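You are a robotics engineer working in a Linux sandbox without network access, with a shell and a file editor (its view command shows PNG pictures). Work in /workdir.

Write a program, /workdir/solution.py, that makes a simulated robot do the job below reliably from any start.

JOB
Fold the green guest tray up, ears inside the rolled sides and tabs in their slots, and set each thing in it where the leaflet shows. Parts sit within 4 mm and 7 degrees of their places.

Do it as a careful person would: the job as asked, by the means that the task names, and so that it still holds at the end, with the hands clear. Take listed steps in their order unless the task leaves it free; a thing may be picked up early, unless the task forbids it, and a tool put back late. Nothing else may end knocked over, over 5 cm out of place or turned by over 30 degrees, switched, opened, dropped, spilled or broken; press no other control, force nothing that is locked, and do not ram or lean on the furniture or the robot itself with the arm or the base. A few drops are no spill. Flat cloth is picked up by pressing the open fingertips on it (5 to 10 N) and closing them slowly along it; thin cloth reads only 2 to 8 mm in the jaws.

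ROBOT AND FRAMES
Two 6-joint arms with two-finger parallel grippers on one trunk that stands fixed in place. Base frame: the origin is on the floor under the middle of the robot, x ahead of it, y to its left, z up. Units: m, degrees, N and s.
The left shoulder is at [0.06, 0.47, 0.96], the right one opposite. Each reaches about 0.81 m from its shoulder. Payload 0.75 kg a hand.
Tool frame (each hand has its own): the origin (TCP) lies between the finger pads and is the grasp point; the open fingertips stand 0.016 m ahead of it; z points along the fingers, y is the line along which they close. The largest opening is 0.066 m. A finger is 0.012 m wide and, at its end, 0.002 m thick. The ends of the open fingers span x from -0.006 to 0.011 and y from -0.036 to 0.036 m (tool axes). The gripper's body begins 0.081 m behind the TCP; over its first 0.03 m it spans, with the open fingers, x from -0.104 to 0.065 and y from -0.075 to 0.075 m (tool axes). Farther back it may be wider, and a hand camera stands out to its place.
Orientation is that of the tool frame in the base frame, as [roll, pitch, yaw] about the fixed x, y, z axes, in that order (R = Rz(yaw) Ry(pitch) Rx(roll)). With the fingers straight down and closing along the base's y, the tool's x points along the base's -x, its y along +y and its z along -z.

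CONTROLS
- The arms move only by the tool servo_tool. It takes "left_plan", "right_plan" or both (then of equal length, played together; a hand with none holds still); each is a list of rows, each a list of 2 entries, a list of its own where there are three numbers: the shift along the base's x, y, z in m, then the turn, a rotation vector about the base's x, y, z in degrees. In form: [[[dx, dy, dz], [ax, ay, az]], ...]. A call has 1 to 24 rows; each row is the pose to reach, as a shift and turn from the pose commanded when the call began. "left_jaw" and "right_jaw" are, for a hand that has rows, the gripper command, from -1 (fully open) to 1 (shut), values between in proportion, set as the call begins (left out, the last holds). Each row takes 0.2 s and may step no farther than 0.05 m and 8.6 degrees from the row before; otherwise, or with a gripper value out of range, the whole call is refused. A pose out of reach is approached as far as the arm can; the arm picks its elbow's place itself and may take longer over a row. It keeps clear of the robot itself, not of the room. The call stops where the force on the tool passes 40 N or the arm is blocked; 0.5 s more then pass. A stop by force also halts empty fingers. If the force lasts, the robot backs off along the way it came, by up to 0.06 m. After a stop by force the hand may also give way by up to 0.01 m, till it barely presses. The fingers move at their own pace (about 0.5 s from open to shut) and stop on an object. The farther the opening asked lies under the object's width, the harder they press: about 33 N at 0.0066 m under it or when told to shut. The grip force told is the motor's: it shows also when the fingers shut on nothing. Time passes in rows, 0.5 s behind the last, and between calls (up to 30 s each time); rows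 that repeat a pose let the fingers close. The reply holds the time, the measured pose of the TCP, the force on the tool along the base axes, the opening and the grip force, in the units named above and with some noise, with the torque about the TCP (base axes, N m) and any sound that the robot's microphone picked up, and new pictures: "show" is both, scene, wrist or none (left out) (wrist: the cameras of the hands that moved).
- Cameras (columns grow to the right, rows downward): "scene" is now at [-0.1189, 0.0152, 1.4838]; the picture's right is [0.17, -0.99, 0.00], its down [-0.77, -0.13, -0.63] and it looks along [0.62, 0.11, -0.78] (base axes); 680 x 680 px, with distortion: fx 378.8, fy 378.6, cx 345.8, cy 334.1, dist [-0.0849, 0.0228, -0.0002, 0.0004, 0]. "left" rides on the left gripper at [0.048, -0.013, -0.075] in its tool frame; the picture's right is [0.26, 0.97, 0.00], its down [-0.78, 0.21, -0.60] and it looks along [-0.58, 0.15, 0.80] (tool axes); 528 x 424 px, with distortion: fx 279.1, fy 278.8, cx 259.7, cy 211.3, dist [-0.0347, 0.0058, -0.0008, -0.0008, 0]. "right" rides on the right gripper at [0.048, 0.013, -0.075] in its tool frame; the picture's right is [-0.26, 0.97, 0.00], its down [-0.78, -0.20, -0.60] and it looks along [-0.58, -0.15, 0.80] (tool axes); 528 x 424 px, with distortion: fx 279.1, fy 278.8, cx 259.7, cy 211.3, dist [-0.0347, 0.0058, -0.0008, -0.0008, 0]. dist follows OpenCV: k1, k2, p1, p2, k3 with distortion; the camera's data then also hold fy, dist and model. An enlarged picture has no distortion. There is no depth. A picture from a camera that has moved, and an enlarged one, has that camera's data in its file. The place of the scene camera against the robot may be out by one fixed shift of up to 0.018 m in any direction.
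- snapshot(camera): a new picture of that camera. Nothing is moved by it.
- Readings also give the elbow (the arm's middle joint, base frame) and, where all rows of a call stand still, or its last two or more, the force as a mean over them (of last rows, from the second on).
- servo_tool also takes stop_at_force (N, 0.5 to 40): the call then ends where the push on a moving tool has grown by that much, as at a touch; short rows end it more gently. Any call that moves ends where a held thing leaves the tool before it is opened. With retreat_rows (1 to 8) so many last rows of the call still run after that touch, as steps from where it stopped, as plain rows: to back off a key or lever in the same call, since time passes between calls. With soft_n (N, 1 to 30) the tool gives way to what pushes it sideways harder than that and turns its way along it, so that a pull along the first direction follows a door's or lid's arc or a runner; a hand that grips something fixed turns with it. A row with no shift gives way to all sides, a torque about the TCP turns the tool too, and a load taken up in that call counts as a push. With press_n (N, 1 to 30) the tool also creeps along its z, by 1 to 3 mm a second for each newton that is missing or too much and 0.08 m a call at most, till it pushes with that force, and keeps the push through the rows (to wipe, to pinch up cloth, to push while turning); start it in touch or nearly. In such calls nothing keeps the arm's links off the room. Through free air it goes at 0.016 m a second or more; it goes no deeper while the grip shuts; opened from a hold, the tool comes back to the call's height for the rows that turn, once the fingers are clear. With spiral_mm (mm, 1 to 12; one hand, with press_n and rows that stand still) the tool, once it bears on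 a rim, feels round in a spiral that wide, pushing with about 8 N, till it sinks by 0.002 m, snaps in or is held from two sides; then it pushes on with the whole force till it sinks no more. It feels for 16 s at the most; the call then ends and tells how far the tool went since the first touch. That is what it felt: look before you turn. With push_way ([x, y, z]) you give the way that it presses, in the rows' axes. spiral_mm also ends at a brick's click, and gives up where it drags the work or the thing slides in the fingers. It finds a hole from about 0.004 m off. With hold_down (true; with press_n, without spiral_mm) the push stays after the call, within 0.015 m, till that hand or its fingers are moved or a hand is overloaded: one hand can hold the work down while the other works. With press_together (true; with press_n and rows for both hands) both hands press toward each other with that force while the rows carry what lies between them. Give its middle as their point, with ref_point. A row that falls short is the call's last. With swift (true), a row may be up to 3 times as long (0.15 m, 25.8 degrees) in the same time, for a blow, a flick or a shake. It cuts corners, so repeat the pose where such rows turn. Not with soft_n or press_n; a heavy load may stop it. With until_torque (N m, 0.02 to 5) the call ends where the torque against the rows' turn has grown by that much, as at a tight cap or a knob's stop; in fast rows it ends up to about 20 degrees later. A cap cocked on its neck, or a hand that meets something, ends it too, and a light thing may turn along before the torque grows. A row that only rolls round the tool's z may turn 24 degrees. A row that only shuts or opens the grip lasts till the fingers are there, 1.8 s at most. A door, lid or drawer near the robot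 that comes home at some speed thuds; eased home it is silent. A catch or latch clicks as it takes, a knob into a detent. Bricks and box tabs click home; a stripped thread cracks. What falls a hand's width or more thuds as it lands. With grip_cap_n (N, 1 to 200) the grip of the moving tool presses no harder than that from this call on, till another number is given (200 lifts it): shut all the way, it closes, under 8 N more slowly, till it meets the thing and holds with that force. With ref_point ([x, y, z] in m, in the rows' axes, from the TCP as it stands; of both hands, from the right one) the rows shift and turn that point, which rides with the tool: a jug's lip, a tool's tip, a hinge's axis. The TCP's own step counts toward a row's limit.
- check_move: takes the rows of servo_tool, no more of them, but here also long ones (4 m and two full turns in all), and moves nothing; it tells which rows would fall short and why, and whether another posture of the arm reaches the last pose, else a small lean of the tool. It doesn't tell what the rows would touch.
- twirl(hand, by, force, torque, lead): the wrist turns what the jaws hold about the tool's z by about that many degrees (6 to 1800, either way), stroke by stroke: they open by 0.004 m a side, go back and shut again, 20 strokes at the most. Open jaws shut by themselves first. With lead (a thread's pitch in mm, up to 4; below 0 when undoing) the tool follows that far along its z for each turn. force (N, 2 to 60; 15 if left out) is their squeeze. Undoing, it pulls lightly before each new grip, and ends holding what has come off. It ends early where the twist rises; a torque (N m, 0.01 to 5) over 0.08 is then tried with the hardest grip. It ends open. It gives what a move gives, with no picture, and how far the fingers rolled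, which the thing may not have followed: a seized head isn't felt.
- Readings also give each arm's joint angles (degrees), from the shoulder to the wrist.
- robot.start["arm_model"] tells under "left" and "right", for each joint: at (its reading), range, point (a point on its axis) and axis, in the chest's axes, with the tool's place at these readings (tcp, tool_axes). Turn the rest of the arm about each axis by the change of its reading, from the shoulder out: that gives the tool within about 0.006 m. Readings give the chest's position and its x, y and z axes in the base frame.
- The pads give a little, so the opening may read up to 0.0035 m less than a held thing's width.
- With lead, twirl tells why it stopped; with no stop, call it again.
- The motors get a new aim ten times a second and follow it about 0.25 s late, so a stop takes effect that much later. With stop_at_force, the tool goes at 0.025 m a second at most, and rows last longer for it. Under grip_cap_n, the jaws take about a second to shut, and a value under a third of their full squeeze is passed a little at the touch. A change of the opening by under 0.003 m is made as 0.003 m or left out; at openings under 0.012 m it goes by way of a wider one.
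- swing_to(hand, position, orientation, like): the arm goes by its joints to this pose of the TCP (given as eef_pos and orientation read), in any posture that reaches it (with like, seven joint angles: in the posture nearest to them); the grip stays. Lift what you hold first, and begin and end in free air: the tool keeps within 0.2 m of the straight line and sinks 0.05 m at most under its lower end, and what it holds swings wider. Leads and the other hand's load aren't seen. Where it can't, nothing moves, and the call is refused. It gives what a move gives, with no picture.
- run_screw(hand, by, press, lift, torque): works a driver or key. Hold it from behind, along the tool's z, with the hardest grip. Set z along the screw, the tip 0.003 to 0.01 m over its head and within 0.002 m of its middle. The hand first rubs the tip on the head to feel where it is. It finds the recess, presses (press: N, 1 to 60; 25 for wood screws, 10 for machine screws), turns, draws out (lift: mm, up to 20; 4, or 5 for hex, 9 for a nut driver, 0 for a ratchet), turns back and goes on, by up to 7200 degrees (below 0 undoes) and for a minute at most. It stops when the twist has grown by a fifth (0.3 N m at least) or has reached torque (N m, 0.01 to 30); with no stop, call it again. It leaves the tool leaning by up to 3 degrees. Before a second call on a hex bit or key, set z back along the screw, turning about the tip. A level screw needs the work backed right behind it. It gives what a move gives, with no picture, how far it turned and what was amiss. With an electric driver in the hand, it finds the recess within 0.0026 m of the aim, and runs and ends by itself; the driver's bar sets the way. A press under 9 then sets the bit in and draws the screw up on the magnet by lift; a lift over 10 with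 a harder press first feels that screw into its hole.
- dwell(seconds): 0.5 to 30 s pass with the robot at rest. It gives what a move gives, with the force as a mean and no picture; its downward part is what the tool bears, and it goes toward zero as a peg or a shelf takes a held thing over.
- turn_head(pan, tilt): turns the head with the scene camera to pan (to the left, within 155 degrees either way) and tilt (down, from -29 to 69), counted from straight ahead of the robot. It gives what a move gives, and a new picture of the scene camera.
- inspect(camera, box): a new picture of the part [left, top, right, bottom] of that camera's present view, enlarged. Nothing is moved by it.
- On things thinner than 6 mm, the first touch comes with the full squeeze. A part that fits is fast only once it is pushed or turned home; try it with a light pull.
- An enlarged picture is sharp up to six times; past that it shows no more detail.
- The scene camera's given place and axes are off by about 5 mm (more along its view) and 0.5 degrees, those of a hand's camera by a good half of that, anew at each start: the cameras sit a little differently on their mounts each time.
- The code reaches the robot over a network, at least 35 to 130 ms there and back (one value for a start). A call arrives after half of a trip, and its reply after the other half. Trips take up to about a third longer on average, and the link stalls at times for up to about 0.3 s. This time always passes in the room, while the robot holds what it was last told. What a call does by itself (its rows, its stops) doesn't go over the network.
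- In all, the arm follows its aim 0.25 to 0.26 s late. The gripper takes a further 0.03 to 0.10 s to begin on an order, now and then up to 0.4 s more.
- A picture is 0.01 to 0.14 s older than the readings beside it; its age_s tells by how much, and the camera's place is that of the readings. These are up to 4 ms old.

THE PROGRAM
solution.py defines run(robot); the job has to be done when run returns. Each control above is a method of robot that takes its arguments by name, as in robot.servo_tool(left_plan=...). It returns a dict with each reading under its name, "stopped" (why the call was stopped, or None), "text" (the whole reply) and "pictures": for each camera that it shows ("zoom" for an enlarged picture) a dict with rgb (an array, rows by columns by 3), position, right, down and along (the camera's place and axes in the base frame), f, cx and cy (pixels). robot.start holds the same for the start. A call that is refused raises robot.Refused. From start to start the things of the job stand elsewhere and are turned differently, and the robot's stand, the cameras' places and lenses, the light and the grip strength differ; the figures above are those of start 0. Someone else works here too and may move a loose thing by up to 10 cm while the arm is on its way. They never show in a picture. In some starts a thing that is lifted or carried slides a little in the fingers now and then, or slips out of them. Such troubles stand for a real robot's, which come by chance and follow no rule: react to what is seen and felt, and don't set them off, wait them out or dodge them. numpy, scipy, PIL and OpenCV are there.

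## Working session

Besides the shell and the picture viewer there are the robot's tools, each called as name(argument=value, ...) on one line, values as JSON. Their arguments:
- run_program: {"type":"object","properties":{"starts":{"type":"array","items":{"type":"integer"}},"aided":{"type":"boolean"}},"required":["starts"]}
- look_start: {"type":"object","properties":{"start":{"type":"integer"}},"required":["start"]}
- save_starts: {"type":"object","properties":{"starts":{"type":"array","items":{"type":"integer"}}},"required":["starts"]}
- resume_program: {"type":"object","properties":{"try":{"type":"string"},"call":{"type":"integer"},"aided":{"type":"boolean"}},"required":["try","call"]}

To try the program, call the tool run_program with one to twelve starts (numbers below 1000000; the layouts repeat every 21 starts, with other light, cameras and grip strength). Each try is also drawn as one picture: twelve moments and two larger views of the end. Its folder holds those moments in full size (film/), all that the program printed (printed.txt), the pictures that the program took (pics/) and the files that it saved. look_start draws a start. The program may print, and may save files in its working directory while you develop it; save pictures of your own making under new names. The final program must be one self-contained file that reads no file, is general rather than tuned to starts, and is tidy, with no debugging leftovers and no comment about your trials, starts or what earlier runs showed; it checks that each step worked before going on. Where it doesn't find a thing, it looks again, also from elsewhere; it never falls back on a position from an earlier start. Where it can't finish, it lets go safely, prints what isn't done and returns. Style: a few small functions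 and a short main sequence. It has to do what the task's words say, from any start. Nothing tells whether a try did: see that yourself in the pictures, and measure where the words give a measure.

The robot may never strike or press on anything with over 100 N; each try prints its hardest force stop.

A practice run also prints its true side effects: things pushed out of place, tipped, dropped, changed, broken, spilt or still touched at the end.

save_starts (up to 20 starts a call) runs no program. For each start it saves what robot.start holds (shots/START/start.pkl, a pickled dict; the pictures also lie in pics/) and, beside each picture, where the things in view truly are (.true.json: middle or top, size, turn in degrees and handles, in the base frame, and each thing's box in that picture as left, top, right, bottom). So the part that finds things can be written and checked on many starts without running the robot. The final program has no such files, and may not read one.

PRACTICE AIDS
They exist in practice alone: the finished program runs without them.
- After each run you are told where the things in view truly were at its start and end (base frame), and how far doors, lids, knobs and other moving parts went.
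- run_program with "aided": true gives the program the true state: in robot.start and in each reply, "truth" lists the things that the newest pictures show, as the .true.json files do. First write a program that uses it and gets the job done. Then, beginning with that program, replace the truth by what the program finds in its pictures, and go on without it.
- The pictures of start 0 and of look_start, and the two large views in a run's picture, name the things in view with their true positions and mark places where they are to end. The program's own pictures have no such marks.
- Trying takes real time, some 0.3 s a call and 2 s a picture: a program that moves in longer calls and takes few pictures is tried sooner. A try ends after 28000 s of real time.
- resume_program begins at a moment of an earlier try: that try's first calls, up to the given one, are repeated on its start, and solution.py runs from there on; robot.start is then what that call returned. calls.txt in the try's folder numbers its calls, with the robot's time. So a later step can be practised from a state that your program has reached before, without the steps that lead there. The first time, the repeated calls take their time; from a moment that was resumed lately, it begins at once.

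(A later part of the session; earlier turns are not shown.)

```bash
cd /workdir && cat src/50_things.py src/55_room.py src/60_plan.py src/65_bench.py
```

```text
# ---------------------------------------------------------------- the things for the tray

COMPASS = np.array([[cos(angle), sin(angle)] for angle in range(0, 360, 9)])
CAP_WIDTH, TIN_LABEL, TIN_LID = 20.0, 36.0, 41.0


@dataclass(eq=False)
class Thing:
    """A thing to put in: its size, its look and the place that the leaflet gives it in the tray."""
    name: str
    size: tuple                 # length, width, height
    hues: tuple                 # lowest and highest hue and least saturation; None for the tin
    place: tuple
    pose: np.ndarray = None     # middle of its foot, x along its length
    leeway: float = 2.1         # how far from its place it may be seen to stand

    @property
    def round(self):
        return self.size[0] == self.size[1]

    @property
    def bottle(self):
        return self.size[2] > WALL

    def turned_like(self, pose, other):
        """Of the poses that look the same as one, that which is turned most like another."""
        off = 0 if self.round else wrap(yaw_of(pose) - yaw_of(other), 180)
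        return frame(pose[:3, 3], turn(Z, yaw_of(other) + off))

    def foot(self):
        """Points round its foot, in its own frame."""
        reach = np.abs(COMPASS).max(1, keepdims=True) if not self.round else 1
        return np.c_[COMPASS / reach * self.size[:2] / 2, np.zeros(len(COMPASS))]

    def parts(self):
        """Points that span each of its convex parts, in its own frame, from the bottom up."""
        def drum(width, *heights):
            return np.vstack([np.c_[width / 2 * COMPASS, [height] * len(COMPASS)] for height in heights])

        length, width, height = self.size
        if self.bottle:
            return [np.vstack([drum(width, 1, 50), drum(CAP_WIDTH, 56)]), drum(CAP_WIDTH, 59, height), drum(CAP_WIDTH, height)]
        if self.round:
            return [drum(width - 1, height), drum(TIN_LABEL, height)]
        corners = np.array(list(product((-length / 2, length / 2), (-width / 2, width / 2), (0, height))))
        return [corners, corners[1::2]]


def leaflet_things():
    return [Thing("lip balm tin", (43, 43, 20), None, (26, -55)),
            Thing("hand lotion", (31, 31, 72), (15, 40, 0.45), (28, 0)),
            Thing("mouthwash", (31, 31, 72), (185, 220, 0.25), (28, 55)),
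            Thing("cotton pad box", (50, 42, 24), (-45, 6, 0.09), (-26, -42)),
            Thing("guest soap", (54, 38, 22), (39, 72, 0.3), (-26, 42))]


def coloured(view, lowest, highest, saturation):
    """Mask of a range of hues, with the light's own colour taken out."""
    smooth = cv2.GaussianBlur(view.rgb, (0, 0), 0.8)
    neutral = smooth[np.ptp(smooth, axis=2) < 0.25 * smooth.max(2) + 1]
    white = np.median(neutral[neutral.sum(1) >= np.percentile(neutral.sum(1), 60)], 0)
    hue, colourful, value = cv2.split(cv2.cvtColor(smooth / white, cv2.COLOR_RGB2HSV))
    return opened(((hue - lowest) % 360 < highest - lowest) & (colourful > saturation) & (value > 0.15), 3)


def hull_mask(view, points):
    return view.paint([points[cv2.convexHull(np.float32(view.project(points)), returnPoints=False).ravel()]])


def silhouette(view, thing):
    return hull_mask(view, apply(thing.pose, np.vstack([thing.foot(), thing.foot() + thing.size[2] * Z])))


def silhouettes(view, things):
    return np.any([view.paint([])] + [silhouette(view, thing) for thing in things], 0)


def grain(image, faint):
    """At each pixel the direction of the edge there, as a vector at twice the angle; shorter off the edge or if it is faint."""
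    down, right = np.gradient(np.atleast_3d(cv2.GaussianBlur(np.float32(image), (0, 0), 1)), axis=(0, 1))
    doubled = ((right + 1j * down)**2).sum(2)
    doubled /= ndimage.maximum_filter(np.abs(doubled), 5) + faint**2
    return np.dstack([doubled.real, doubled.imag])


def align(view, thing, edges, patch, pose, reach):
    """Shift a pose till the thing's outlines lie on edges and take in a patch; and how well they do, up to 1."""
    middle = apply(pose, thing.parts()[-1].mean(0))
    half, far = (int(length * view.scale(middle)) + 1 for length in (70, reach))
    corner = np.round(view.project(middle)) - half
    small = copy(view)
    small.centre, small.rgb = view.centre - corner, np.empty((2 * half, 2 * half))

    def overlap(image, template):
        window = cv2.warpAffine(np.float32(image), np.c_[np.eye(2), far - corner], (2 * (half + far),) * 2)
        return cv2.matchTemplate(window, np.float32(template), cv2.TM_CCORR)

    masks = np.logical_or.accumulate(np.dstack([hull_mask(small, apply(pose, part)) for part in thing.parts()[::-1]]), 2)
    outlines = grain(masks, 0.1)
    weights = np.square(outlines).sum(2)
    scores = overlap(edges, outlines) / np.maximum(overlap(edges.any(2), weights), 0.6 * weights.sum())
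    if patch is not None:
        scores *= (overlap(patch, masks[..., -1]) / patch.sum())**2
    peaks = ndimage.label(scores >= scores.max() - 0.05)[0]
    peak = peaks == peaks.flat[scores.argmax()]
    shift = np.average(pixels_of(peak), 0, scores[peak] - scores.max() + 0.051) - far
    return scores.max(), frame(view.on_level(view.project(middle) + shift, middle[2]) - middle) @ pose


def colour_clues(view, thing, usable):
    """Patches of a thing's colour that are about its size, each with the place where it would stand."""
    for patch in blobs(coloured(view, *thing.hues) & usable, 100):
        pixels = pixels_of(patch)
        middle = view.on_level(pixels.mean(0), thing.parts()[0][:, 2].mean())
        if len(pixels) > 200 * view.scale(middle)**2 and np.ptp(pixels, axis=0).max() < 130 * view.scale(middle):
            yield middle * [1, 1, 0], patch


def label_clues(view, tin, blind, middle, spread):
    """Scores and places for the tin near a point.

    It mirrors what is round it, but its white label shows, also if it is tilted; from above, the whole lid is as light.
    """
    xs, ys = np.arange(-spread - 23, spread + 23, 0.5) + middle[:2, None]
    light, hidden = (on_grid(view, image, xs, ys, middle[2] + tin.size[2]) for image in (view.rgb.min(2), blind))
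    slopes = np.array(np.gradient(cv2.GaussianBlur(np.log(light + 10), (0, 0), 1.2)))
    slopes *= (hidden == 0) / (np.linalg.norm(slopes, axis=0) + 0.004)
    across, slant, scores = np.mgrid[-23:23.1:0.5, -23:23.1:0.5], unit(middle - view.eye)[:2, None, None], 0
    discs = [((across + slant * rise) / TIN_LABEL, 0.05 * np.any(rise)) for rise in (0, *across * 0.08, *across * -0.08)]
    for offsets, doubt in discs + [(across / TIN_LID, 0)] * int(np.linalg.norm(slant) < 0.5):
        ring = np.float32(np.exp(-((2 * np.linalg.norm(offsets, axis=0) - 1) / 0.03)**2))
        inward = sum(cv2.matchTemplate(slope, np.float32(-2 * offset * ring), cv2.TM_CCORR) for slope, offset in zip(slopes, offsets))
        seen = cv2.matchTemplate(np.float32(hidden == 0), ring, cv2.TM_CCORR)
        scores = np.maximum(scores, inward / np.maximum(seen, 0.6 * ring.sum()) - doubt)
    return [(scores[row, column]**2.5, np.array([xs[row + 46], ys[column + 46], middle[2]]))
            for row, column in np.argwhere((scores > 0.6) & (scores == ndimage.maximum_filter(scores, 40)))]


def fit_outline(view, thing, blind, pose, patch=None):
    """Score and pose for a thing near a pose."""
    edges, best = grain(np.log(view.rgb + 10), 0.025) * ~blind[..., None], (0, pose)
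    for reach, turns in ((22, range(0, 180, 6)), (6, range(-4, 5, 2)), (2, np.arange(-1.5, 1.6, 0.5))):
        poses = [best[1] @ flat_pose(0, 0, yaw) for yaw in ([0] if thing.round else turns)]
        best = max((align(view, thing, edges, patch, pose, reach) for pose in poses), key=by_score)
    return best


# ---------------------------------------------------------------- the surroundings

def on_grid(view, image, xs, ys, height):
    """An image as it lies on a level plane, with a row for each x."""
    return view.sample(image.astype(np.float32), view.project(np.dstack(np.meshgrid(xs, ys, height, indexing="ij"))))


def table_edge(view, middle):
    """The x at which the table's bright top ends in front."""
    xs, ys = middle[0] - np.arange(30, 280, 0.5), middle[1] + np.arange(-200, 200, 4)
    light = on_grid(view, view.rgb.mean(2), xs, ys, 0)
    bare = on_grid(view, grown(green(view), 3), xs, ys, 0) == 0
    fall = np.percentile((1 - light[8:] / (light[:-8] + 1)) * bare[8:] * bare[:-8], 60, axis=1)
    if fall.max() < 0.12:
        raise Setback("the table's edge does not show")
    first = np.argmax(fall > 0.12)
    peak = slice(max(first - 4, 0), first + 14)
    return np.average(xs[4:-4][peak], weights=np.maximum(fall[peak] - 0.08, 0)) + 1


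def board_edge(view, middle, edge):
    """The y at which the wooden board of the next workplace begins."""
    ys = middle[1] + np.arange(150, 600, 1.0)
    wood = on_grid(view, coloured(view, 25, 48, 0.22), edge + np.arange(20, 240, 2.0), ys, 0).mean(0) > 0.7
    return ys[np.argmax(wood)] if wood.any() else ys[-1]


def leaflet_pose(view, tray):
    """Middle of the leaflet's foot, from its first and its last drawing, which are dark green."""
    drawings = grown(coloured(view, 95, 170, 0.23), 1) & ~grown(view.paint(tray.polygons()), 6)
    middles = sorted(((pixels.min(0) + pixels.max(0)) / 2 for pixels in map(pixels_of, blobs(drawings, 900))), key=sum)
    if len(middles) < 2:
        raise Setback("the leaflet does not show")
    first, last = view.on_level(middles[0], 218), view.on_level(middles[-1], 43)
    way = first - last
    return flat_pose(*last[:2], np.degrees(np.arctan2(way[1], way[0])) - 83.1) @ frame([-14, 121, 0])


# ---------------------------------------------------------------- room for the hands

@dataclass
class Box:
    """Something to keep clear of: a box in a frame of its own, widened all round by a radius."""
    low: tuple
    high: tuple
    pose: np.ndarray = field(default_factory=frame)
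    radius: float = 0.0

    def distance(self, points):
        local = apply(inverse(self.pose), points)
        x, y, z = np.maximum(self.low - local, local - self.high).T
        aside = np.hypot(np.maximum(x, 0), np.maximum(y, 0)) + np.minimum(np.maximum(x, y), 0) - self.radius
        return (np.hypot(np.maximum(aside, 0), np.maximum(z, 0)) + np.minimum(np.maximum(aside, z), 0)).min()


def hull(near, far, depths, spacing):
    """Points on a solid that has a rectangle (x, y, x, y) at each of two depths."""
    near, far = np.r_[near, depths[0]], np.r_[far, depths[1]]
    size = np.r_[np.maximum(near[2:4] - near[:2], far[2:4] - far[:2]), abs(depths[1] - depths[0])]
    grid = np.array(list(product(*(np.linspace(0, 1, int(length / spacing) + 2) for length in size))))
    grid = grid[(grid % 1 == 0).any(1)]
    sections = near + grid[:, 2:] * (far - near)
    return np.c_[sections[:, :2] + grid[:, :2] * (sections[:, 2:4] - sections[:, :2]), sections[:, 4]]


FINGER = np.vstack([hull((-3, 0, 8, 2), (-28, 6, 28, 26), (0, -66), 7),
                    hull((-22, 7, 22, 27), (-22, 7, 22, 27), (-66, -86), 12)])
BODY = np.vstack([hull(section, section, depths, spacing) for section, depths, spacing in (
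    ((-22, -76, 26, 76), (-86, -114), 10), ((26, -25, 65, 25), (-82, -106), 10), ((-122, -24, -66, 24), (-108, -156), 14),
    ((-66, -20, -20, 20), (-128, -148), 14), ((-44, -30, 26, 30), (-114, -246), 20))])
JOINT_LOW, JOINT_HIGH = np.array([-150, -20, 0, -160, 14, -162]), np.array([150, 79, 170, 160, 122, 162])
ENOUGH, SNUG, TOO_TIGHT = 8.0, 2.0, -8.0


def hand_points(step):
    finger = FINGER + step.jaws / 2 * Y
    return apply(step.pose, np.vstack([BODY, finger, finger * [1, -1, 1]]))


class OtherHand:
    """The hand that stands still, as something to keep clear of."""

    def __init__(self, step):
        self.points = cKDTree(hand_points(step))

    def distance(self, points):
        return min(self.points.query(points, distance_upper_bound=30)[0].min(), 30) - 7


def margin(side, steps, obstacles, touchable):
    """The least room, in mm or degrees, to the arm's limits and the obstacles; fingers may meet the touchable."""
    least = ENOUGH
    for step in steps:
        joints = solve(side, step.pose)
        least = min(least, 602 - np.linalg.norm(shoulder_to_wrist(side, step.pose)),
                    *(joints - JOINT_LOW), *(JOINT_HIGH - joints))
    if least <= TOO_TIGHT:
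        return least
    points = np.array([hand_points(step) for step in steps])
    whole, body = points.reshape(-1, 3), points[:, :len(BODY)].reshape(-1, 3)
    return min([least] + [box.distance(whole) for box in obstacles] + [box.distance(body) for box in touchable])


def roomiest(options, room, enough=ENOUGH):
    """The first option that leaves enough room, or else the one that leaves the most; and that room."""
    best = None, -np.inf
    for option in options:
        spare = room(option)
        if best[0] is None or spare > best[1]:
            best = option, spare
        if spare >= enough:
            break
    return best


# ---------------------------------------------------------------- the workplace

@dataclass
class Move:
    room: float
    side: int
    steps: list


@dataclass
class Bench:
    """What is known of the workplace."""
    rig: Rig
    tray: Tray
    things: list
    edge: float                 # x of the table's front edge
    board: float                # y at which the next workplace begins
    leaflet: np.ndarray
    right_end: float            # y down to which the table is known to reach
    place: np.ndarray = None    # where the tray is folded
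    missed: frozenset = frozenset()     # pairs of a hand and what its camera has just failed to see

    def fixtures(self):
        leaning = frame(axes=turn(Y, 21))
        return [Box((-400, -700, -200), (175, 700, 90)), Box((0, -210, 0), (150, 210, 320), self.leaflet @ leaning),
                Box((0, 55, 0), (5, 600, 340), frame([self.edge + 270, self.board, 0]) @ leaning),
                Box((self.edge + 8, self.board, -50), (self.edge + 400, self.board + 700, 10)),
                Box((self.edge + 90, self.board + 6, 0), (self.edge + 300, self.board + 700, 47)),
                Box((self.edge + 40, self.board + 18, 0), (self.edge + 400, self.board + 700, 35)),
                Box((self.edge + 395, -900, -50), (self.edge + 600, 900, 900))]

    def obstacles(self, but=None, padding=0):
        return self.fixtures() + [box for thing in self.things if thing is not but for box in boxes_of(thing, padding)]

    def table(self):
        return Box((self.edge, -900, -50), (900, 900, 0))

    def on_table(self, point):
        """Whether a thing could stand at a point."""
        behind, along, _ = apply(inverse(self.leaflet), point)
        return 0 < point[0] - self.edge < 400 and point[1] < self.board + 10 and (behind < -5 or abs(along) > 215)

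    def panels(self, padding):
        return [Box(panel.corners.min(0) - padding * Z, panel.corners.max(0) + padding * Z, self.tray.pose @ self.tray.placed(name))
                for name, panel in PANELS.items()]

    def sides(self):
        """Both sides, that on which the tray lies first."""
        return (LEFT, RIGHT) if self.tray.pose[1, 3] > 0 else (RIGHT, LEFT)

    def hand(self, side):
        return self.rig.hands[side == RIGHT]

    def choose(self, side, options, beside=()):
        """The move for one hand that has room. Moves are lists of steps in the tray's frame."""
        obstacles = self.obstacles(padding=-TOO_TIGHT) + [OtherHand(step.moved(self.tray.pose)) for step in beside]
        touchable = self.panels(1) + [self.table()]
        steps, room = roomiest(options, lambda steps: margin(side, moved(steps, self.tray.pose), obstacles, touchable), SNUG)
        return Move(room, side, steps)

    def choose_pair(self, holds, works, sides):
        """A hold for one hand and a move beside it for the other, which is on one of the sides."""
        def pairs():
            for side in sides:
                for steps in holds(-side):
                    hold = self.choose(-side, [steps])
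                    yield hold, self.choose(side, works(side), steps[-1:]) if hold.room > TOO_TIGHT else hold

        pair, room = roomiest(pairs(), lambda pair: min(move.room for move in pair), SNUG)
        if room <= TOO_TIGHT:
            raise Setback("there is no room for the hands")
        return pair

    def make(self, move):
        """Go to the start of a move, check on the tray from there and make the move."""
        if move.room <= TOO_TIGHT:
            raise Setback("there is no room for the hand")
        self.rig.travel(self.hand(move.side), move.steps[0].moved(self.tray.pose))
        check_tray(self, self.hand(move.side))
        self.go(move.side, move.steps)

    def make_hold(self, hold):
        """Make a move that ends with the tray pressed down or with a long wall kept upright."""
        self.make(hold)
        if hold.steps[-1].holding:
            self.tray.angles = self.tray.angles | {("wall", np.sign(hold.steps[-1].pose[0, 3])): 90}

    def make_pair(self, holds, works, sides):
        hold, work = self.choose_pair(holds, works, sides)
        self.make_hold(hold)
        self.make(work)
        self.go(hold.side, let_go(hold.steps[-1]))

    def go(self, side, steps):
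        self.rig.follow(self.hand(side), moved(steps, self.tray.pose))


def boxes_of(thing, padding):
    length, width, height = thing.size
    if not thing.round:
        return [Box((-length / 2, -width / 2, 0), (length / 2, width / 2, height + padding), thing.pose, padding)]
    drums = [(width, 56), (CAP_WIDTH, height)] if thing.bottle else [(width, height)]
    return [Box(ZERO, (0, 0, top + padding), thing.pose, across / 2 + padding) for across, top in drums]
```

```bash
cd /workdir && cat src/66_look.py src/70_fold.py src/75_steps.py
```

```text
# ---------------------------------------------------------------- looking

PLAIN, FAINT = 0.42, 0.3    # the least scores at which a thing counts as found, and as still there
MATCHING = 0.45             # the least share of the green borders that the tray has to account for
HEAD_TILT = 52


def screened(view, tray, point):
    """Mask of the panels that may hide a thing standing at a point."""
    return grown(view.paint(tray.between(view.eye, point + 12 * Z)), 2)


def spot(bench, view, thing, others):
    """How plainly a thing shows among others, and its pose there."""
    blind, found = silhouettes(view, others) | ~view.contains(view.pixels, 2), [(0, thing.pose)]
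    if thing.hues:
        x, y, _ = np.moveaxis(view.on_level(view.pixels), 2, 0)
        clues = colour_clues(view, thing, ~blind & (x > bench.edge - 5) & (y < bench.board))
    else:
        clues = [(point, None) for _, point in label_clues(view, thing, blind, view.on_level(view.middle), 260)]
    for point, patch in clues:
        if not bench.on_table(point):
            continue
        hidden, point = blind | screened(view, bench.tray, point), point + CARD * Z * bench.tray.holds(point)
        score, pose = fit_outline(view, thing, hidden, frame(point), patch)
        found += [(score, pose)] if thing.hues else [(score, pose) for score, _ in label_clues(view, thing, hidden, point, 5)]
    return max(found, key=by_score)


def seek_tray(rig, tray, pan):
    """Find roughly where the tray lies, in the head's whole view and then in an enlarged one."""
    return roughly_place(rig.turn_head(pan, HEAD_TILT), tray) and roughly_place(rig.zoom(tray.pose[:3, 3], 640), tray)


def find_tray(bench):
    """Measure the tray where it should be; failing that, seek it anew, also with the head turned."""
    known = [thing for thing in bench.things if thing.pose is not None]
    bench.rig.turn_head(0, HEAD_TILT)
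    for pan in (None, 0, 15, -15):
        tray = copy(bench.tray)
        if pan is not None and not seek_tray(bench.rig, tray, pan):
            continue
        if measure_tray(bench.rig.zoom(tray.pose[:3, 3], 330 if tray.finished else 480), tray, known) > MATCHING:
            bench.tray = tray
            return
    raise GiveUp("the tray cannot be made out")


def search_views(bench):
    """Lists of views in which to seek the things: from the head, and then from above with either hand."""
    rig, x = bench.rig, bench.edge + 170
    for ys in ((bench.board - 170, bench.right_end + 170), (bench.tray.pose[1, 3], bench.right_end - 50)):
        yield [rig.zoom(np.array([x, y, 0]), 430) for y in ys]
    for hand, start in zip(rig.hands, (bench.board, bench.right_end)):
        for inward, back in product((60, 200), (-70, 40)):
            pose = frame([x + back, start - hand.side * inward, 170], pointing(25, 90 * hand.side, 180))
            rig.travel(hand, Step(within_reach(hand.side, pose), WIDEST))
            yield [rig.hand_view(hand)]
        rig.park(hand)


def find_things(bench):
    """Find all the things: the taller first as they hide parts of the others, and of the bottles the blue one."""
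    found = []
    for views in search_views(bench):
        for thing in sorted(reversed(bench.things), key=lambda thing: -thing.size[2]):
            if thing not in found:
                score, pose = max((spot(bench, view, thing, found) for view in views), key=by_score)
                if score > PLAIN:
                    thing.pose = pose
                    found.append(thing)
        if len(found) == len(bench.things):
            return
    raise GiveUp("not to be found: " + ", ".join(thing.name for thing in bench.things if thing not in found))


def look(bench):
    """Take the hands out of the way and take stock."""
    bench.rig.park_both()
    find_tray(bench)
    find_things(bench)
    bench.rig.park_both()


def confirm(bench, hand, name, seen):
    """What a hand's camera misses calls for a new look; if it misses that again, the head's camera is trusted."""
    bench.missed = bench.missed - {(hand, name)} if seen else bench.missed ^ {(hand, name)}
    if (hand, name) in bench.missed:
        raise Setback(f"the {name} is not where it was")
    return seen


def check_tray(bench, hand):
    """Correct the tray's pose by what a hand sees of it; returns the correction."""
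    tray, before, view = copy(bench.tray), bench.tray.pose, bench.rig.hand_view(hand)
    sight = card_sight(view, tray, 30, gripper(view) | silhouettes(view, bench.things))
    seen = len(sight[1][0]) > 100 and fit_pose(tray, sight, (16, 11, 7, 4, 3, 2)) > MATCHING
    if confirm(bench, hand, "tray", seen and apart(tray.pose, before)[0] < 10):
        bench.tray = tray
    return bench.tray.pose @ inverse(before)


def check_thing(bench, hand, thing):
    """Correct a thing's pose by what a hand sees of it; returns the correction."""
    taller, before = [other for other in bench.things if other.size[2] > thing.size[2]], thing.pose
    view = bench.rig.hand_view(hand)
    hidden = silhouettes(view, taller) | screened(view, bench.tray, before[:3, 3]) | grown(gripper(view), 2)
    score, pose = fit_outline(view, thing, hidden | ~view.contains(view.pixels, 2), before)
    pose = thing.turned_like(pose, before)
    if confirm(bench, hand, thing.name, score > FAINT and in_place(pose, before, 7, 8)):
        thing.pose = pose
    return thing.pose @ inverse(before)


# ---------------------------------------------------------------- folding moves
# A move is worked out at a site: x points outward from a crease, y along it, z up.

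SET_TIME = 8.0              # a crease that is held bent this long springs back less
WALL_TORQUE = 125.0         # N mm at which the crease of a long wall gives


def wall_site(face, side):
    return mirror(face, side) @ frame([HALF_WIDTH, 0, CARD / 2])


def end_site(side):
    return mirror(1, side) @ flat_pose(0, HALF_LENGTH, 90, CARD / 2)


def arc(angle, radius, along=0.0):
    return np.array([radius * cos(angle), along, radius * sin(angle)])


def tilted(tilt, lean):
    """Axes of a hand that closes across a crease, its body tilted outward and leaning along it."""
    return turn(Y, tilt) @ turn(X, -lean) @ np.array([Y, X, -Z]).T


def touching(point, axes, jaws, spot=(3, 0, 0), **how):
    """Step that brings a spot of the hand to a point."""
    return Step(frame(point - axes @ spot, axes), jaws, **how)


def backed(step, distance, **how):
    return replace(step, pose=step.pose @ frame(-distance * Z), **how)


def raised(step, height, **how):
    return replace(step, pose=frame(height * Z) @ step.pose, **how)


def moved(steps, pose):
    return [step.moved(pose) for step in steps]


def hold_down(side, x, y, lean, force, tilt=0, jaws=0):
    """Press the fingertips on the card."""
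    down = touching([x, y, CARD], tilted(tilt, lean), jaws, (8, 0, 0))
    steps = [raised(down, 90), raised(down, 7, exact=True),
             replace(down, force=-3 * Z, pace=3), replace(down, force=-force * Z)]
    return moved(steps, mirror(1, side))


def let_go(step):
    """Take the hand off what it presses on or pinches."""
    eased = replace(step, force=ZERO, holding=False, exact=False)
    if step.holding:
        return [eased, replace(eased, jaws=30), backed(eased, 70, jaws=30)]
    return [eased, raised(eased, 90)]


def pinch(angle, along, lean):
    """Take a long wall between the fingers."""
    there = touching(arc(angle, 22, along), tilted(90 - angle, lean), 30)
    shut = replace(there, jaws=0, holding=True)
    return [backed(there, 70), backed(there, 25, exact=True), replace(there, exact=True), shut, shut]


def sweep_wall(start, along, tilt, lean):
    """Lift a long wall by its edge with the outer finger and bend it far over, so that it stays up."""
    axes = tilted(tilt, lean)
    depth = min(12, WIDEST * sin(tilt) - 3.5)

    def at(angle, point, **how):
        return touching(point, axes, WIDEST, (3, WIDEST / 2, np.interp(angle, [50, 75], [-depth, 0])), **how)

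    edge, off = arc(start, WALL, along), (6 + depth * sin(tilt)) * X
    steps = [at(0, edge + off + 75 * Z), at(0, edge + off + 20 * Z, exact=True), at(0, edge + off, exact=True)]
    for angle in (4, 10, 20, 30, 40, 50, 60, 75, 90, 105, 120, 132, 143):
        radius, early = np.interp(angle, [45, 75], [WALL, 32]), np.interp(angle, [30, 60], [1, 0])
        spring = WALL_TORQUE * min((angle - start) / (0.75 * start + 12), 1) / radius
        if angle > start + 3:
            steps.append(at(angle, arc(angle, radius, along), force=arc(angle + 90, spring) - 1.2 * early * X, pace=5))
    steps[-1].wait = SET_TIME
    steps += [at(90, arc(angle, 32, along), pace=10) for angle in (120, 100, 80, 60, 50)]
    return steps + [at(90, np.array([35, along, 75]))]


def comb_ear(lean):
    """Comb the ear of an upright wall inward with the inner finger, and bend it on against the wall."""
    def at(inward, beyond, jaws, height=18, **how):
        return touching([-inward, EAR_CREASE + beyond, height], tilted(6, lean), jaws, **how)

    return [at(-48, 30, 46, 90), at(-48, 30, 46, exact=True),
            at(-15, 30, 46, pace=6), at(1, 19, 46, pace=6), at(8, 0, 46, pace=6),
            at(15, -10, 36, pace=4), at(15, -24, 36, pace=4), at(11, -24, 24), at(5, -24, 12), at(7, -20, 22), at(7, -20, 22, 90, pace=10)]


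def keep_upright(wall, along, lean):
    """Hold the tray by a long wall and keep that wall upright."""
    steps = pinch(wall, along, lean)
    for angle in np.linspace(wall, 90, 4):
        steps.append(touching(arc(angle, 22, along), tilted(90 - angle, lean), 0, force=-7 * Z, holding=True))
    return steps


def astride(outward, height, jaws, **how):
    """Step with a finger on either side of an end wall."""
    return touching([outward, 0, height], tilted(0, 0), jaws, pace=3, **how)


def roll_flap(outer, inner, tilt):
    """Stand an end flap up with the inner finger and roll it over and down, given the slopes of its two panels."""
    def at(point, tilt, jaws=42, depth=0, pace=6, **how):
        return touching(point, tilted(tilt, 0), jaws, (3, -jaws / 2 - depth / 2, -depth), pace=pace, **how)

    if inner < 100:
        start, first = (outer + inner) / 2, 90
        steps = [at(arc(start, END_FLAP) + 9 * X, tilt, 0, 12, 20, exact=True)]
        for part in np.linspace(0, 1, 9):
            angle, late = start + part * (80 - start), max(2 * part - 1, 0)
            steps.append(at(arc(angle, END_FLAP - 11 * late), tilt, 42 * late, 12 * (1 - late), force=arc(angle + 120, 1 - late / 2)))
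    else:   # it has been rolled before and has sprung back: the outer finger brings the outer panel up
        first = 180
        steps = [at(arc(outer, 44) + arc(min(inner, 170) - 30, 32), tilt, pace=20, exact=True),
                 at([44 * cos(outer) - 26, 0, 49], tilt), at([-34, 0, 49], tilt, force=-X)]
    for angle in range(first, 211, 15):
        steps.append(at([-2, 0, 44] + arc(angle, 27), tilt * max(0, 170 - angle) / 80, force=arc(angle + 90, 1)))
    return [raised(steps[0], 50, exact=False)] + steps + [astride(-5, 22, 36), astride(-6, 11, 32)]


def press_home():
    """Pinch a rolled end together and let the fingers slide down it, which draws its tabs into their slots."""
    sliding = astride(-2.5, 6, 0, force=-12 * Z, squeeze=8)
    return [astride(-4, 11, 22), astride(-2.5, 11, 0), raised(sliding, 5), sliding, sliding, astride(-2.5, 6, 0), astride(-3, 8, 26)]


# ---------------------------------------------------------------- folding steps

LEANS = (25, 18, 32, 10, 39)
OVERHANG = 10.0             # how far the front wall has to stick out over the table's edge to be lifted
SLIP = 1.3                  # the fingertips slip on the card, so they have to go this much farther


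def slide(bench, goal):
    """Drag the flat blank to a pose under the fingertips."""
    def stroke(lean):
        press = hold_down(side, 0, 20, lean, 5, jaws=WIDEST)
        drag = replace(press[-1].moved(frame(SLIP * way)), force=2.3 * unit(way) - 5 * Z, pace=7)
        return press + [replace(press[-1], force=drag.force), drag, drag] + let_go(drag)

    way, side = apply(inverse(bench.tray.pose), goal[:3, 3]), bench.sides()[0]
    bench.make(bench.choose(side, map(stroke, (15, 25, 5, 35))))
    bench.tray.pose = goal


def shift(bench, goal):
    """Take the tray by a long wall that stands, and move it to a pose."""
    def moving(side, face, along, lean):
        grip = moved(pinch(bench.tray.angles["wall", face], along, lean), wall_site(face, side))
        path = [grip[-1].moved(flat_pose(*way[:2, 3] * part, yaw_of(way) * part, 2.5)) for part in np.linspace(0, 1, 8)]
        down = raised(path[-1], -2.5, exact=True)
        return grip + [replace(step, pace=8) for step in path] + [down] + let_go(down)

    way = inverse(bench.tray.pose) @ goal
    faces = [face for face in (FRONT, BACK) if bench.tray.angles["wall", face] > STANDING]
    moves = (bench.choose(side, (moving(side, *option) for option in product(faces, (0, 40), (10, 0, 20, 30, -10))))
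             for side in bench.sides())
    bench.make(roomiest(moves, lambda move: move.room, SNUG)[0])
    bench.tray.pose = goal


def fold_wall(bench, face):
    """Hold the base down and fold a long wall up, from a point of its edge that a fingertip gets under."""
    def holds(side):
        for along, lean in product((50, 70, 85), (32, 25, 39)):
            yield hold_down(side, face * (4 - jaws / 2), along, lean, 14, jaws=jaws)

    def sweeps(side):
        site = wall_site(face, side)
        for tilt, along, lean in product((19, 14, 9), (0, 20, 45), LEANS):
            if start > CREASED or apply(bench.tray.pose @ site, arc(0, WALL, along))[0] < bench.edge - 4:
                yield moved(sweep_wall(start, along, tilt, lean), site)

    start, jaws = bench.tray.angles["wall", face], 26 if bench.tray.angles["wall", -face] > STANDING else 48
    bench.make_pair(holds, sweeps, bench.sides())


def crease_back_wall(bench):
    """Tip the tray up against its back wall, which then stands off the table enough for a fingertip."""
    def tipping(side, along, lean):
        grip = moved(pinch(bench.tray.angles["wall", FRONT], along, lean), wall_site(FRONT, side))
        crease, tip, axes = np.array([HALF_WIDTH, 0, CARD / 2]), grip[-1].pose[:3, 3], grip[-1].pose[:3, :3]
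        return grip + [replace(grip[-1], pose=frame(apply(swing(crease, Y, angle), tip), turn(Y, max(angle - 8, 0)) @ axes),
                               wait=SET_TIME * (angle == 55)) for angle in np.r_[2:56:2, 55, 51:14:-3]]

    hold, tip = bench.choose_pair(
        lambda side: (hold_down(side, 76, along, lean, 7, tilt) for tilt, along, lean in product((20, 15), (50, 70), LEANS)),
        lambda side: (tipping(side, *option) for option in product((40, 55), LEANS)), bench.sides())
    bench.make(hold)
    bench.make(tip)
    bench.go(hold.side, let_go(hold.steps[-1]))
    bench.go(tip.side, tip.steps[10:3:-1] + let_go(tip.steps[4]))
    bench.tray.angles = bench.tray.angles | {("wall", BACK): 23}


def wall_holds(bench, faces):
    """For either hand, the ways to keep one of these long walls upright."""
    return lambda side: (moved(keep_upright(bench.tray.angles["wall", face], along, lean), wall_site(face, side))
                         for face, along, lean in product(faces, (55, 75), (22, 14, 30, 6)))


def fold_ear(bench, face, side):
    bench.make_pair(wall_holds(bench, [face]),
                    lambda side: (moved(comb_ear(lean), wall_site(face, side)) for lean in (12, 20, 4, 28)), [side])


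def crease_end(bench, side):
    """Tip the tray up against an end flap, which then stands off the table."""
    def tipping(top, face, along, lean):
        grip = moved(keep_upright(bench.tray.angles["wall", face], along, lean), wall_site(face, side))
        crease = np.array([0, HALF_LENGTH * side, CARD / 2])
        path = [replace(grip[-1].moved(frame(-75 * side * (1 - cos(angle)) * Y) @ swing(crease, X, -side * angle)),
                        force=-Z, wait=SET_TIME * (angle == top)) for angle in np.r_[2:top + 1:2, top - 3:0:-3, 0]]
        return grip + path + let_go(grip[-1])

    bench.make(bench.choose(side, (tipping(*way) for way in product((70, 62, 54), (FRONT, BACK), (0, 20, 45), (0, 8, -10, 16)))))


def roll_end(bench, side):
    """Roll an end flap over the ears and press it till its tabs click."""
    angles, site = bench.tray.angles, end_site(side)
    hold, roll = bench.choose_pair(
        wall_holds(bench, sorted((FRONT, BACK), key=lambda face: angles["wall", face])),
        lambda side: (moved(roll_flap(angles["outer", side], bench.tray.rolled(side), tilt) + press_home(), site)
                      for tilt in (26, 18, 10)), [side])
    bench.make_hold(hold)
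    bench.rig.clicks = 0
    bench.make(roll)
    for _ in range(2):
        if not bench.rig.clicks:
            bench.go(side, moved(press_home(), site))
    bench.tray.clicked = bench.tray.clicked | {side} if bench.rig.clicks else bench.tray.clicked - {side}
    for move in (roll, hold):
        bench.go(move.side, let_go(move.steps[-1]))
```

```bash
cd /workdir && ls runs/071_start47 runs/071_start47/film | head -40; cat runs/071_start47/printed.txt | tail; tail -5 runs/071_start47/calls.txt | cut -c1-300; cat lg.sh; cat h/watch.py h/quiet.py; awk 'length>125' src/*.py | wc -l; awk 'length>120' src/*.py | wc -l
```

```text
runs/071_start47:
calls.txt
ck119.pkl
ck135.pkl
ck163.pkl
ck191.pkl
ck213.pkl
ck243.pkl
ck270.pkl
ck300.pkl
ck316.pkl
ck336.pkl
ck355.pkl
ck386.pkl
ck419.pkl
ck446.pkl
ck477.pkl
ck506.pkl
ck539.pkl
ck572.pkl
ck582.pkl
ck607.pkl
ck633.pkl
ck66.pkl
ck86.pkl
ck97.pkl
data.pkl
film
film.png
log.txt
pics
printed.txt
settles.pkl
solution.py

runs/071_start47/film:
00_0s.png
01_47s.png
02_159s.png
03_238s.png
629 1457.8 s servo_tool
630 1458.8 s turn_head
631 1458.9 s inspect
632 1461.7 s inspect
633 1461.8 s inspect
#!/bin/bash
# lg.sh RUN : condensed logs
for d in runs/$1_start*; do echo "== $d"; python3 - $d <<'P'
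import sys,re
out=[]
for l in open(sys.argv[1]+'/log.txt'):
    l=l.rstrip(); m=re.match(r'(\d+)\|\d+ +(.*)',l); t=m.group(2) if m else l
    if t.startswith('look'):
        sh=re.search(r'sh \[([^\]]*)\]',t).group(1); sc=[float(x) for x in re.search(r'sc ((?:\d\.\d\d ?)+)',t).group(1).split()]
        if 'TRUE' in t or '[' in t.split('err')[-1] or ',' in sh or float(sh)<0.6 or min(sc)<0.47: out.append('\n  '+m.group(1)+' '+t+'\n')
    elif t.startswith('SOUND'): out.append('*' if 'click' in t else '<'+t[6:40]+'>')
    elif t.startswith('>'): out.append(m.group(1)+t.replace('> ',':').replace('carry ','').replace('crease_','c').replace('fold_','').replace(' 90.0)',')').strip())
    elif t.startswith('thing check') and 'failed' not in t: pass
    elif t.startswith('tray check') and 'failed' not in t:
        if float(t.split()[2])<0.6: out.append('<'+t+'>')
    elif t.startswith('room'): pass
    else: out.append('<'+t+'>')
print(' '.join(out))
P
done
_look,_check_tray,_check_thing,_survey,_run,_zoom,_hand_view,_spot,_measure,_fit_pose,_advance=look,check_tray,check_thing,survey,run,Rig.zoom,Rig.hand_view,spot,measure_tray,fit_pose,advance
D.views=[]; D.scores={}; D.bench=None
def zoom(self,*a): v=_zoom(self,*a); D.views.append(v); return v
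def hand_view(self,*a): v=_hand_view(self,*a); D.views.append(copy(v)); return v
def spot(b,v,th,*a):
    r=_spot(b,v,th,*a); D.scores[th.name]=max(D.scores.get(th.name,0),r[0]); return r
_fo=fit_outline
def fit_outline(*a): r=_fo(*a); D.last=r[0]; return r
def measure_tray(v,t,k): p=v.pose.copy(); r=_measure(v,t,k); v.pose=p; D.shares.append(r); return r
def fit_pose(*a): D.share=_fit_pose(*a); return D.share
Rig.zoom,Rig.hand_view=zoom,hand_view
def look(b):
    D.views=[]; D.scores={}; D.shares=[]; D.bench=b; t0=time.process_time()
    try: _look(b)
    finally:
        for k,v in enumerate(D.views): record('scene' if k==0 else 'tile',v,b)
    o='  look %s sh %s sc %s %s p%d %.0fs'%(pxy(b.tray.pose),np.round(D.shares,2).tolist(),' '.join('%.2f'%s for s in D.scores.values()),angs(b.tray),b.tray.printed,time.process_time()-t0)
    if 'tray' in D.spy.T:
        t=true_tray(b.tray.pose); da=max(abs(t.angles[k]-b.tray.angles[k]) for k in PANELS)
        o+=' err %s'%pxy(inverse(t.pose)@b.tray.pose)+(' TRUE '+angs(t) if da>6 else '')
        for th in b.things:
            if th.name not in D.spy.T: continue
            P=true_thing(th); tilt=D.spy.T[th.name]['tilt']
            if apart(P,th.pose)[0]>4 or tilt>2: o+=' [%s off %s tilt %s]'%(th.name,(th.pose-P)[:3,3],tilt)
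    say(o)
    for th in b.things:
        if b.tray.finished and th.name in D.tag and b.tray.holds(th.pose[:3,3]):
            G=place_of(th,b.tray); o='    %s seen %s'%(th.name,pxy(inverse(G)@th.turned_like(th.pose,G)))
            if th.name in D.spy.T: G=place_of(th,replace(t,printed=b.tray.printed)); o+=' true %s'%pxy(inverse(G)@th.turned_like(true_thing(th),G))
            say(o)
def check_tray(b,hand):
    D.views=[]; b0=copy(b); D.share=-1
    try: c=_check_tray(b,hand)
    except Setback: say('  tray check failed %.2f'%D.share); raise
    finally: record('hover',D.views[0],b0,hand.name)
    e=inverse(true_tray(b.tray.pose).pose)@b.tray.pose if 'tray' in D.spy.T else np.eye(4)
    if D.share<0.65 or apart(e,np.eye(4))[0]>3.5 or D.tag.startswith('carry'): say('  tray check %.2f'%D.share,'corr',pxy(inverse(b0.tray.pose)@b.tray.pose),'err',pxy(e))
    return c
def check_thing(b,hand,th):
    D.views=[]; D.scores={}; p=th.pose
    try: c=_check_thing(b,hand,th)
    except Setback: say('  thing check failed %.2f'%D.last,(true_thing(th)-p)[:2,3] if th.name in D.spy.T else ''); raise
    finally: record('thing',D.views[0],b,(hand.name,th.name,p))
    say('  thing check %.2f'%D.last,hand.name,'corr',(th.pose-p)[:2,3],'err',(th.pose-true_thing(th))[:2,3] if th.name in D.spy.T else '')
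    return c
def survey(rig):
    if RESUME:
        b=restore(D.spy,RESUME); rig.__dict__.update(b.rig.__dict__); b.rig=rig; return b
    b=_survey(rig); say('edge %.0f board %.0f right %.0f place'%(b.edge,b.board,b.right_end),pxy(b.place),'leaflet',pxy(b.leaflet)); return b
class Enough(BaseException): pass
D.count={}
def advance(b):
    D.count[D.tag]=D.count.get(D.tag,0)+1
    if D.tag.startswith(UNTIL) or D.count[D.tag]>7: look(b); raise Enough
    return _advance(b)
def run(robot):
    D.spy=Spy(robot)
    try: _run(D.spy)
    except Enough: pass
    except Exception: print(traceback.format_exc()[-1500:])
    finally:
        dump(); say('end')
        if D.bench: checkpoint(D.bench)
RESUME=None
UNTIL='zzz'
import builtins
_log=open('log.txt','w')
def print(*a): builtins.print(*a,file=_log,flush=True)
17
30
```

```bash
cd /workdir && cp -r src src_bak_0810 && cat ed.py && awk 'length>120 {print FILENAME": "FNR": "length}' src/*.py
```

```text
def sub(p,a,b):
    s=open(p).read(); assert a in s,(p,a); open(p,'w').write(s.replace(a,b))
def cut(p,a,b,new):
    s=open(p).read(); i=s.index(a); j=s.index(b,i+1) if b else len(s); open(p,'w').write(s[:i]+new+s[j:])
src/10_arm.py: 224: 124
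src/30_tray.py: 120: 122
src/30_tray.py: 121: 127
src/35_state.py: 18: 127
src/35_state.py: 20: 131
src/40_calib.py: 55: 125
src/50_things.py: 42: 127
src/50_things.py: 79: 128
src/50_things.py: 98: 121
src/50_things.py: 129: 121
src/50_things.py: 132: 134
src/60_plan.py: 31: 122
src/65_bench.py: 44: 132
src/65_bench.py: 58: 125
src/66_look.py: 26: 126
src/70_fold.py: 92: 139
src/70_fold.py: 118: 134
src/70_fold.py: 131: 133
src/75_steps.py: 57: 124
src/75_steps.py: 61: 125
src/75_steps.py: 90: 129
src/80_carry.py: 10: 125
src/80_carry.py: 61: 127
src/85_order.py: 8: 121
src/85_order.py: 17: 136
src/85_order.py: 49: 125
src/85_order.py: 87: 126
src/85_order.py: 103: 131
src/85_order.py: 142: 127
src/85_order.py: 187: 125
```

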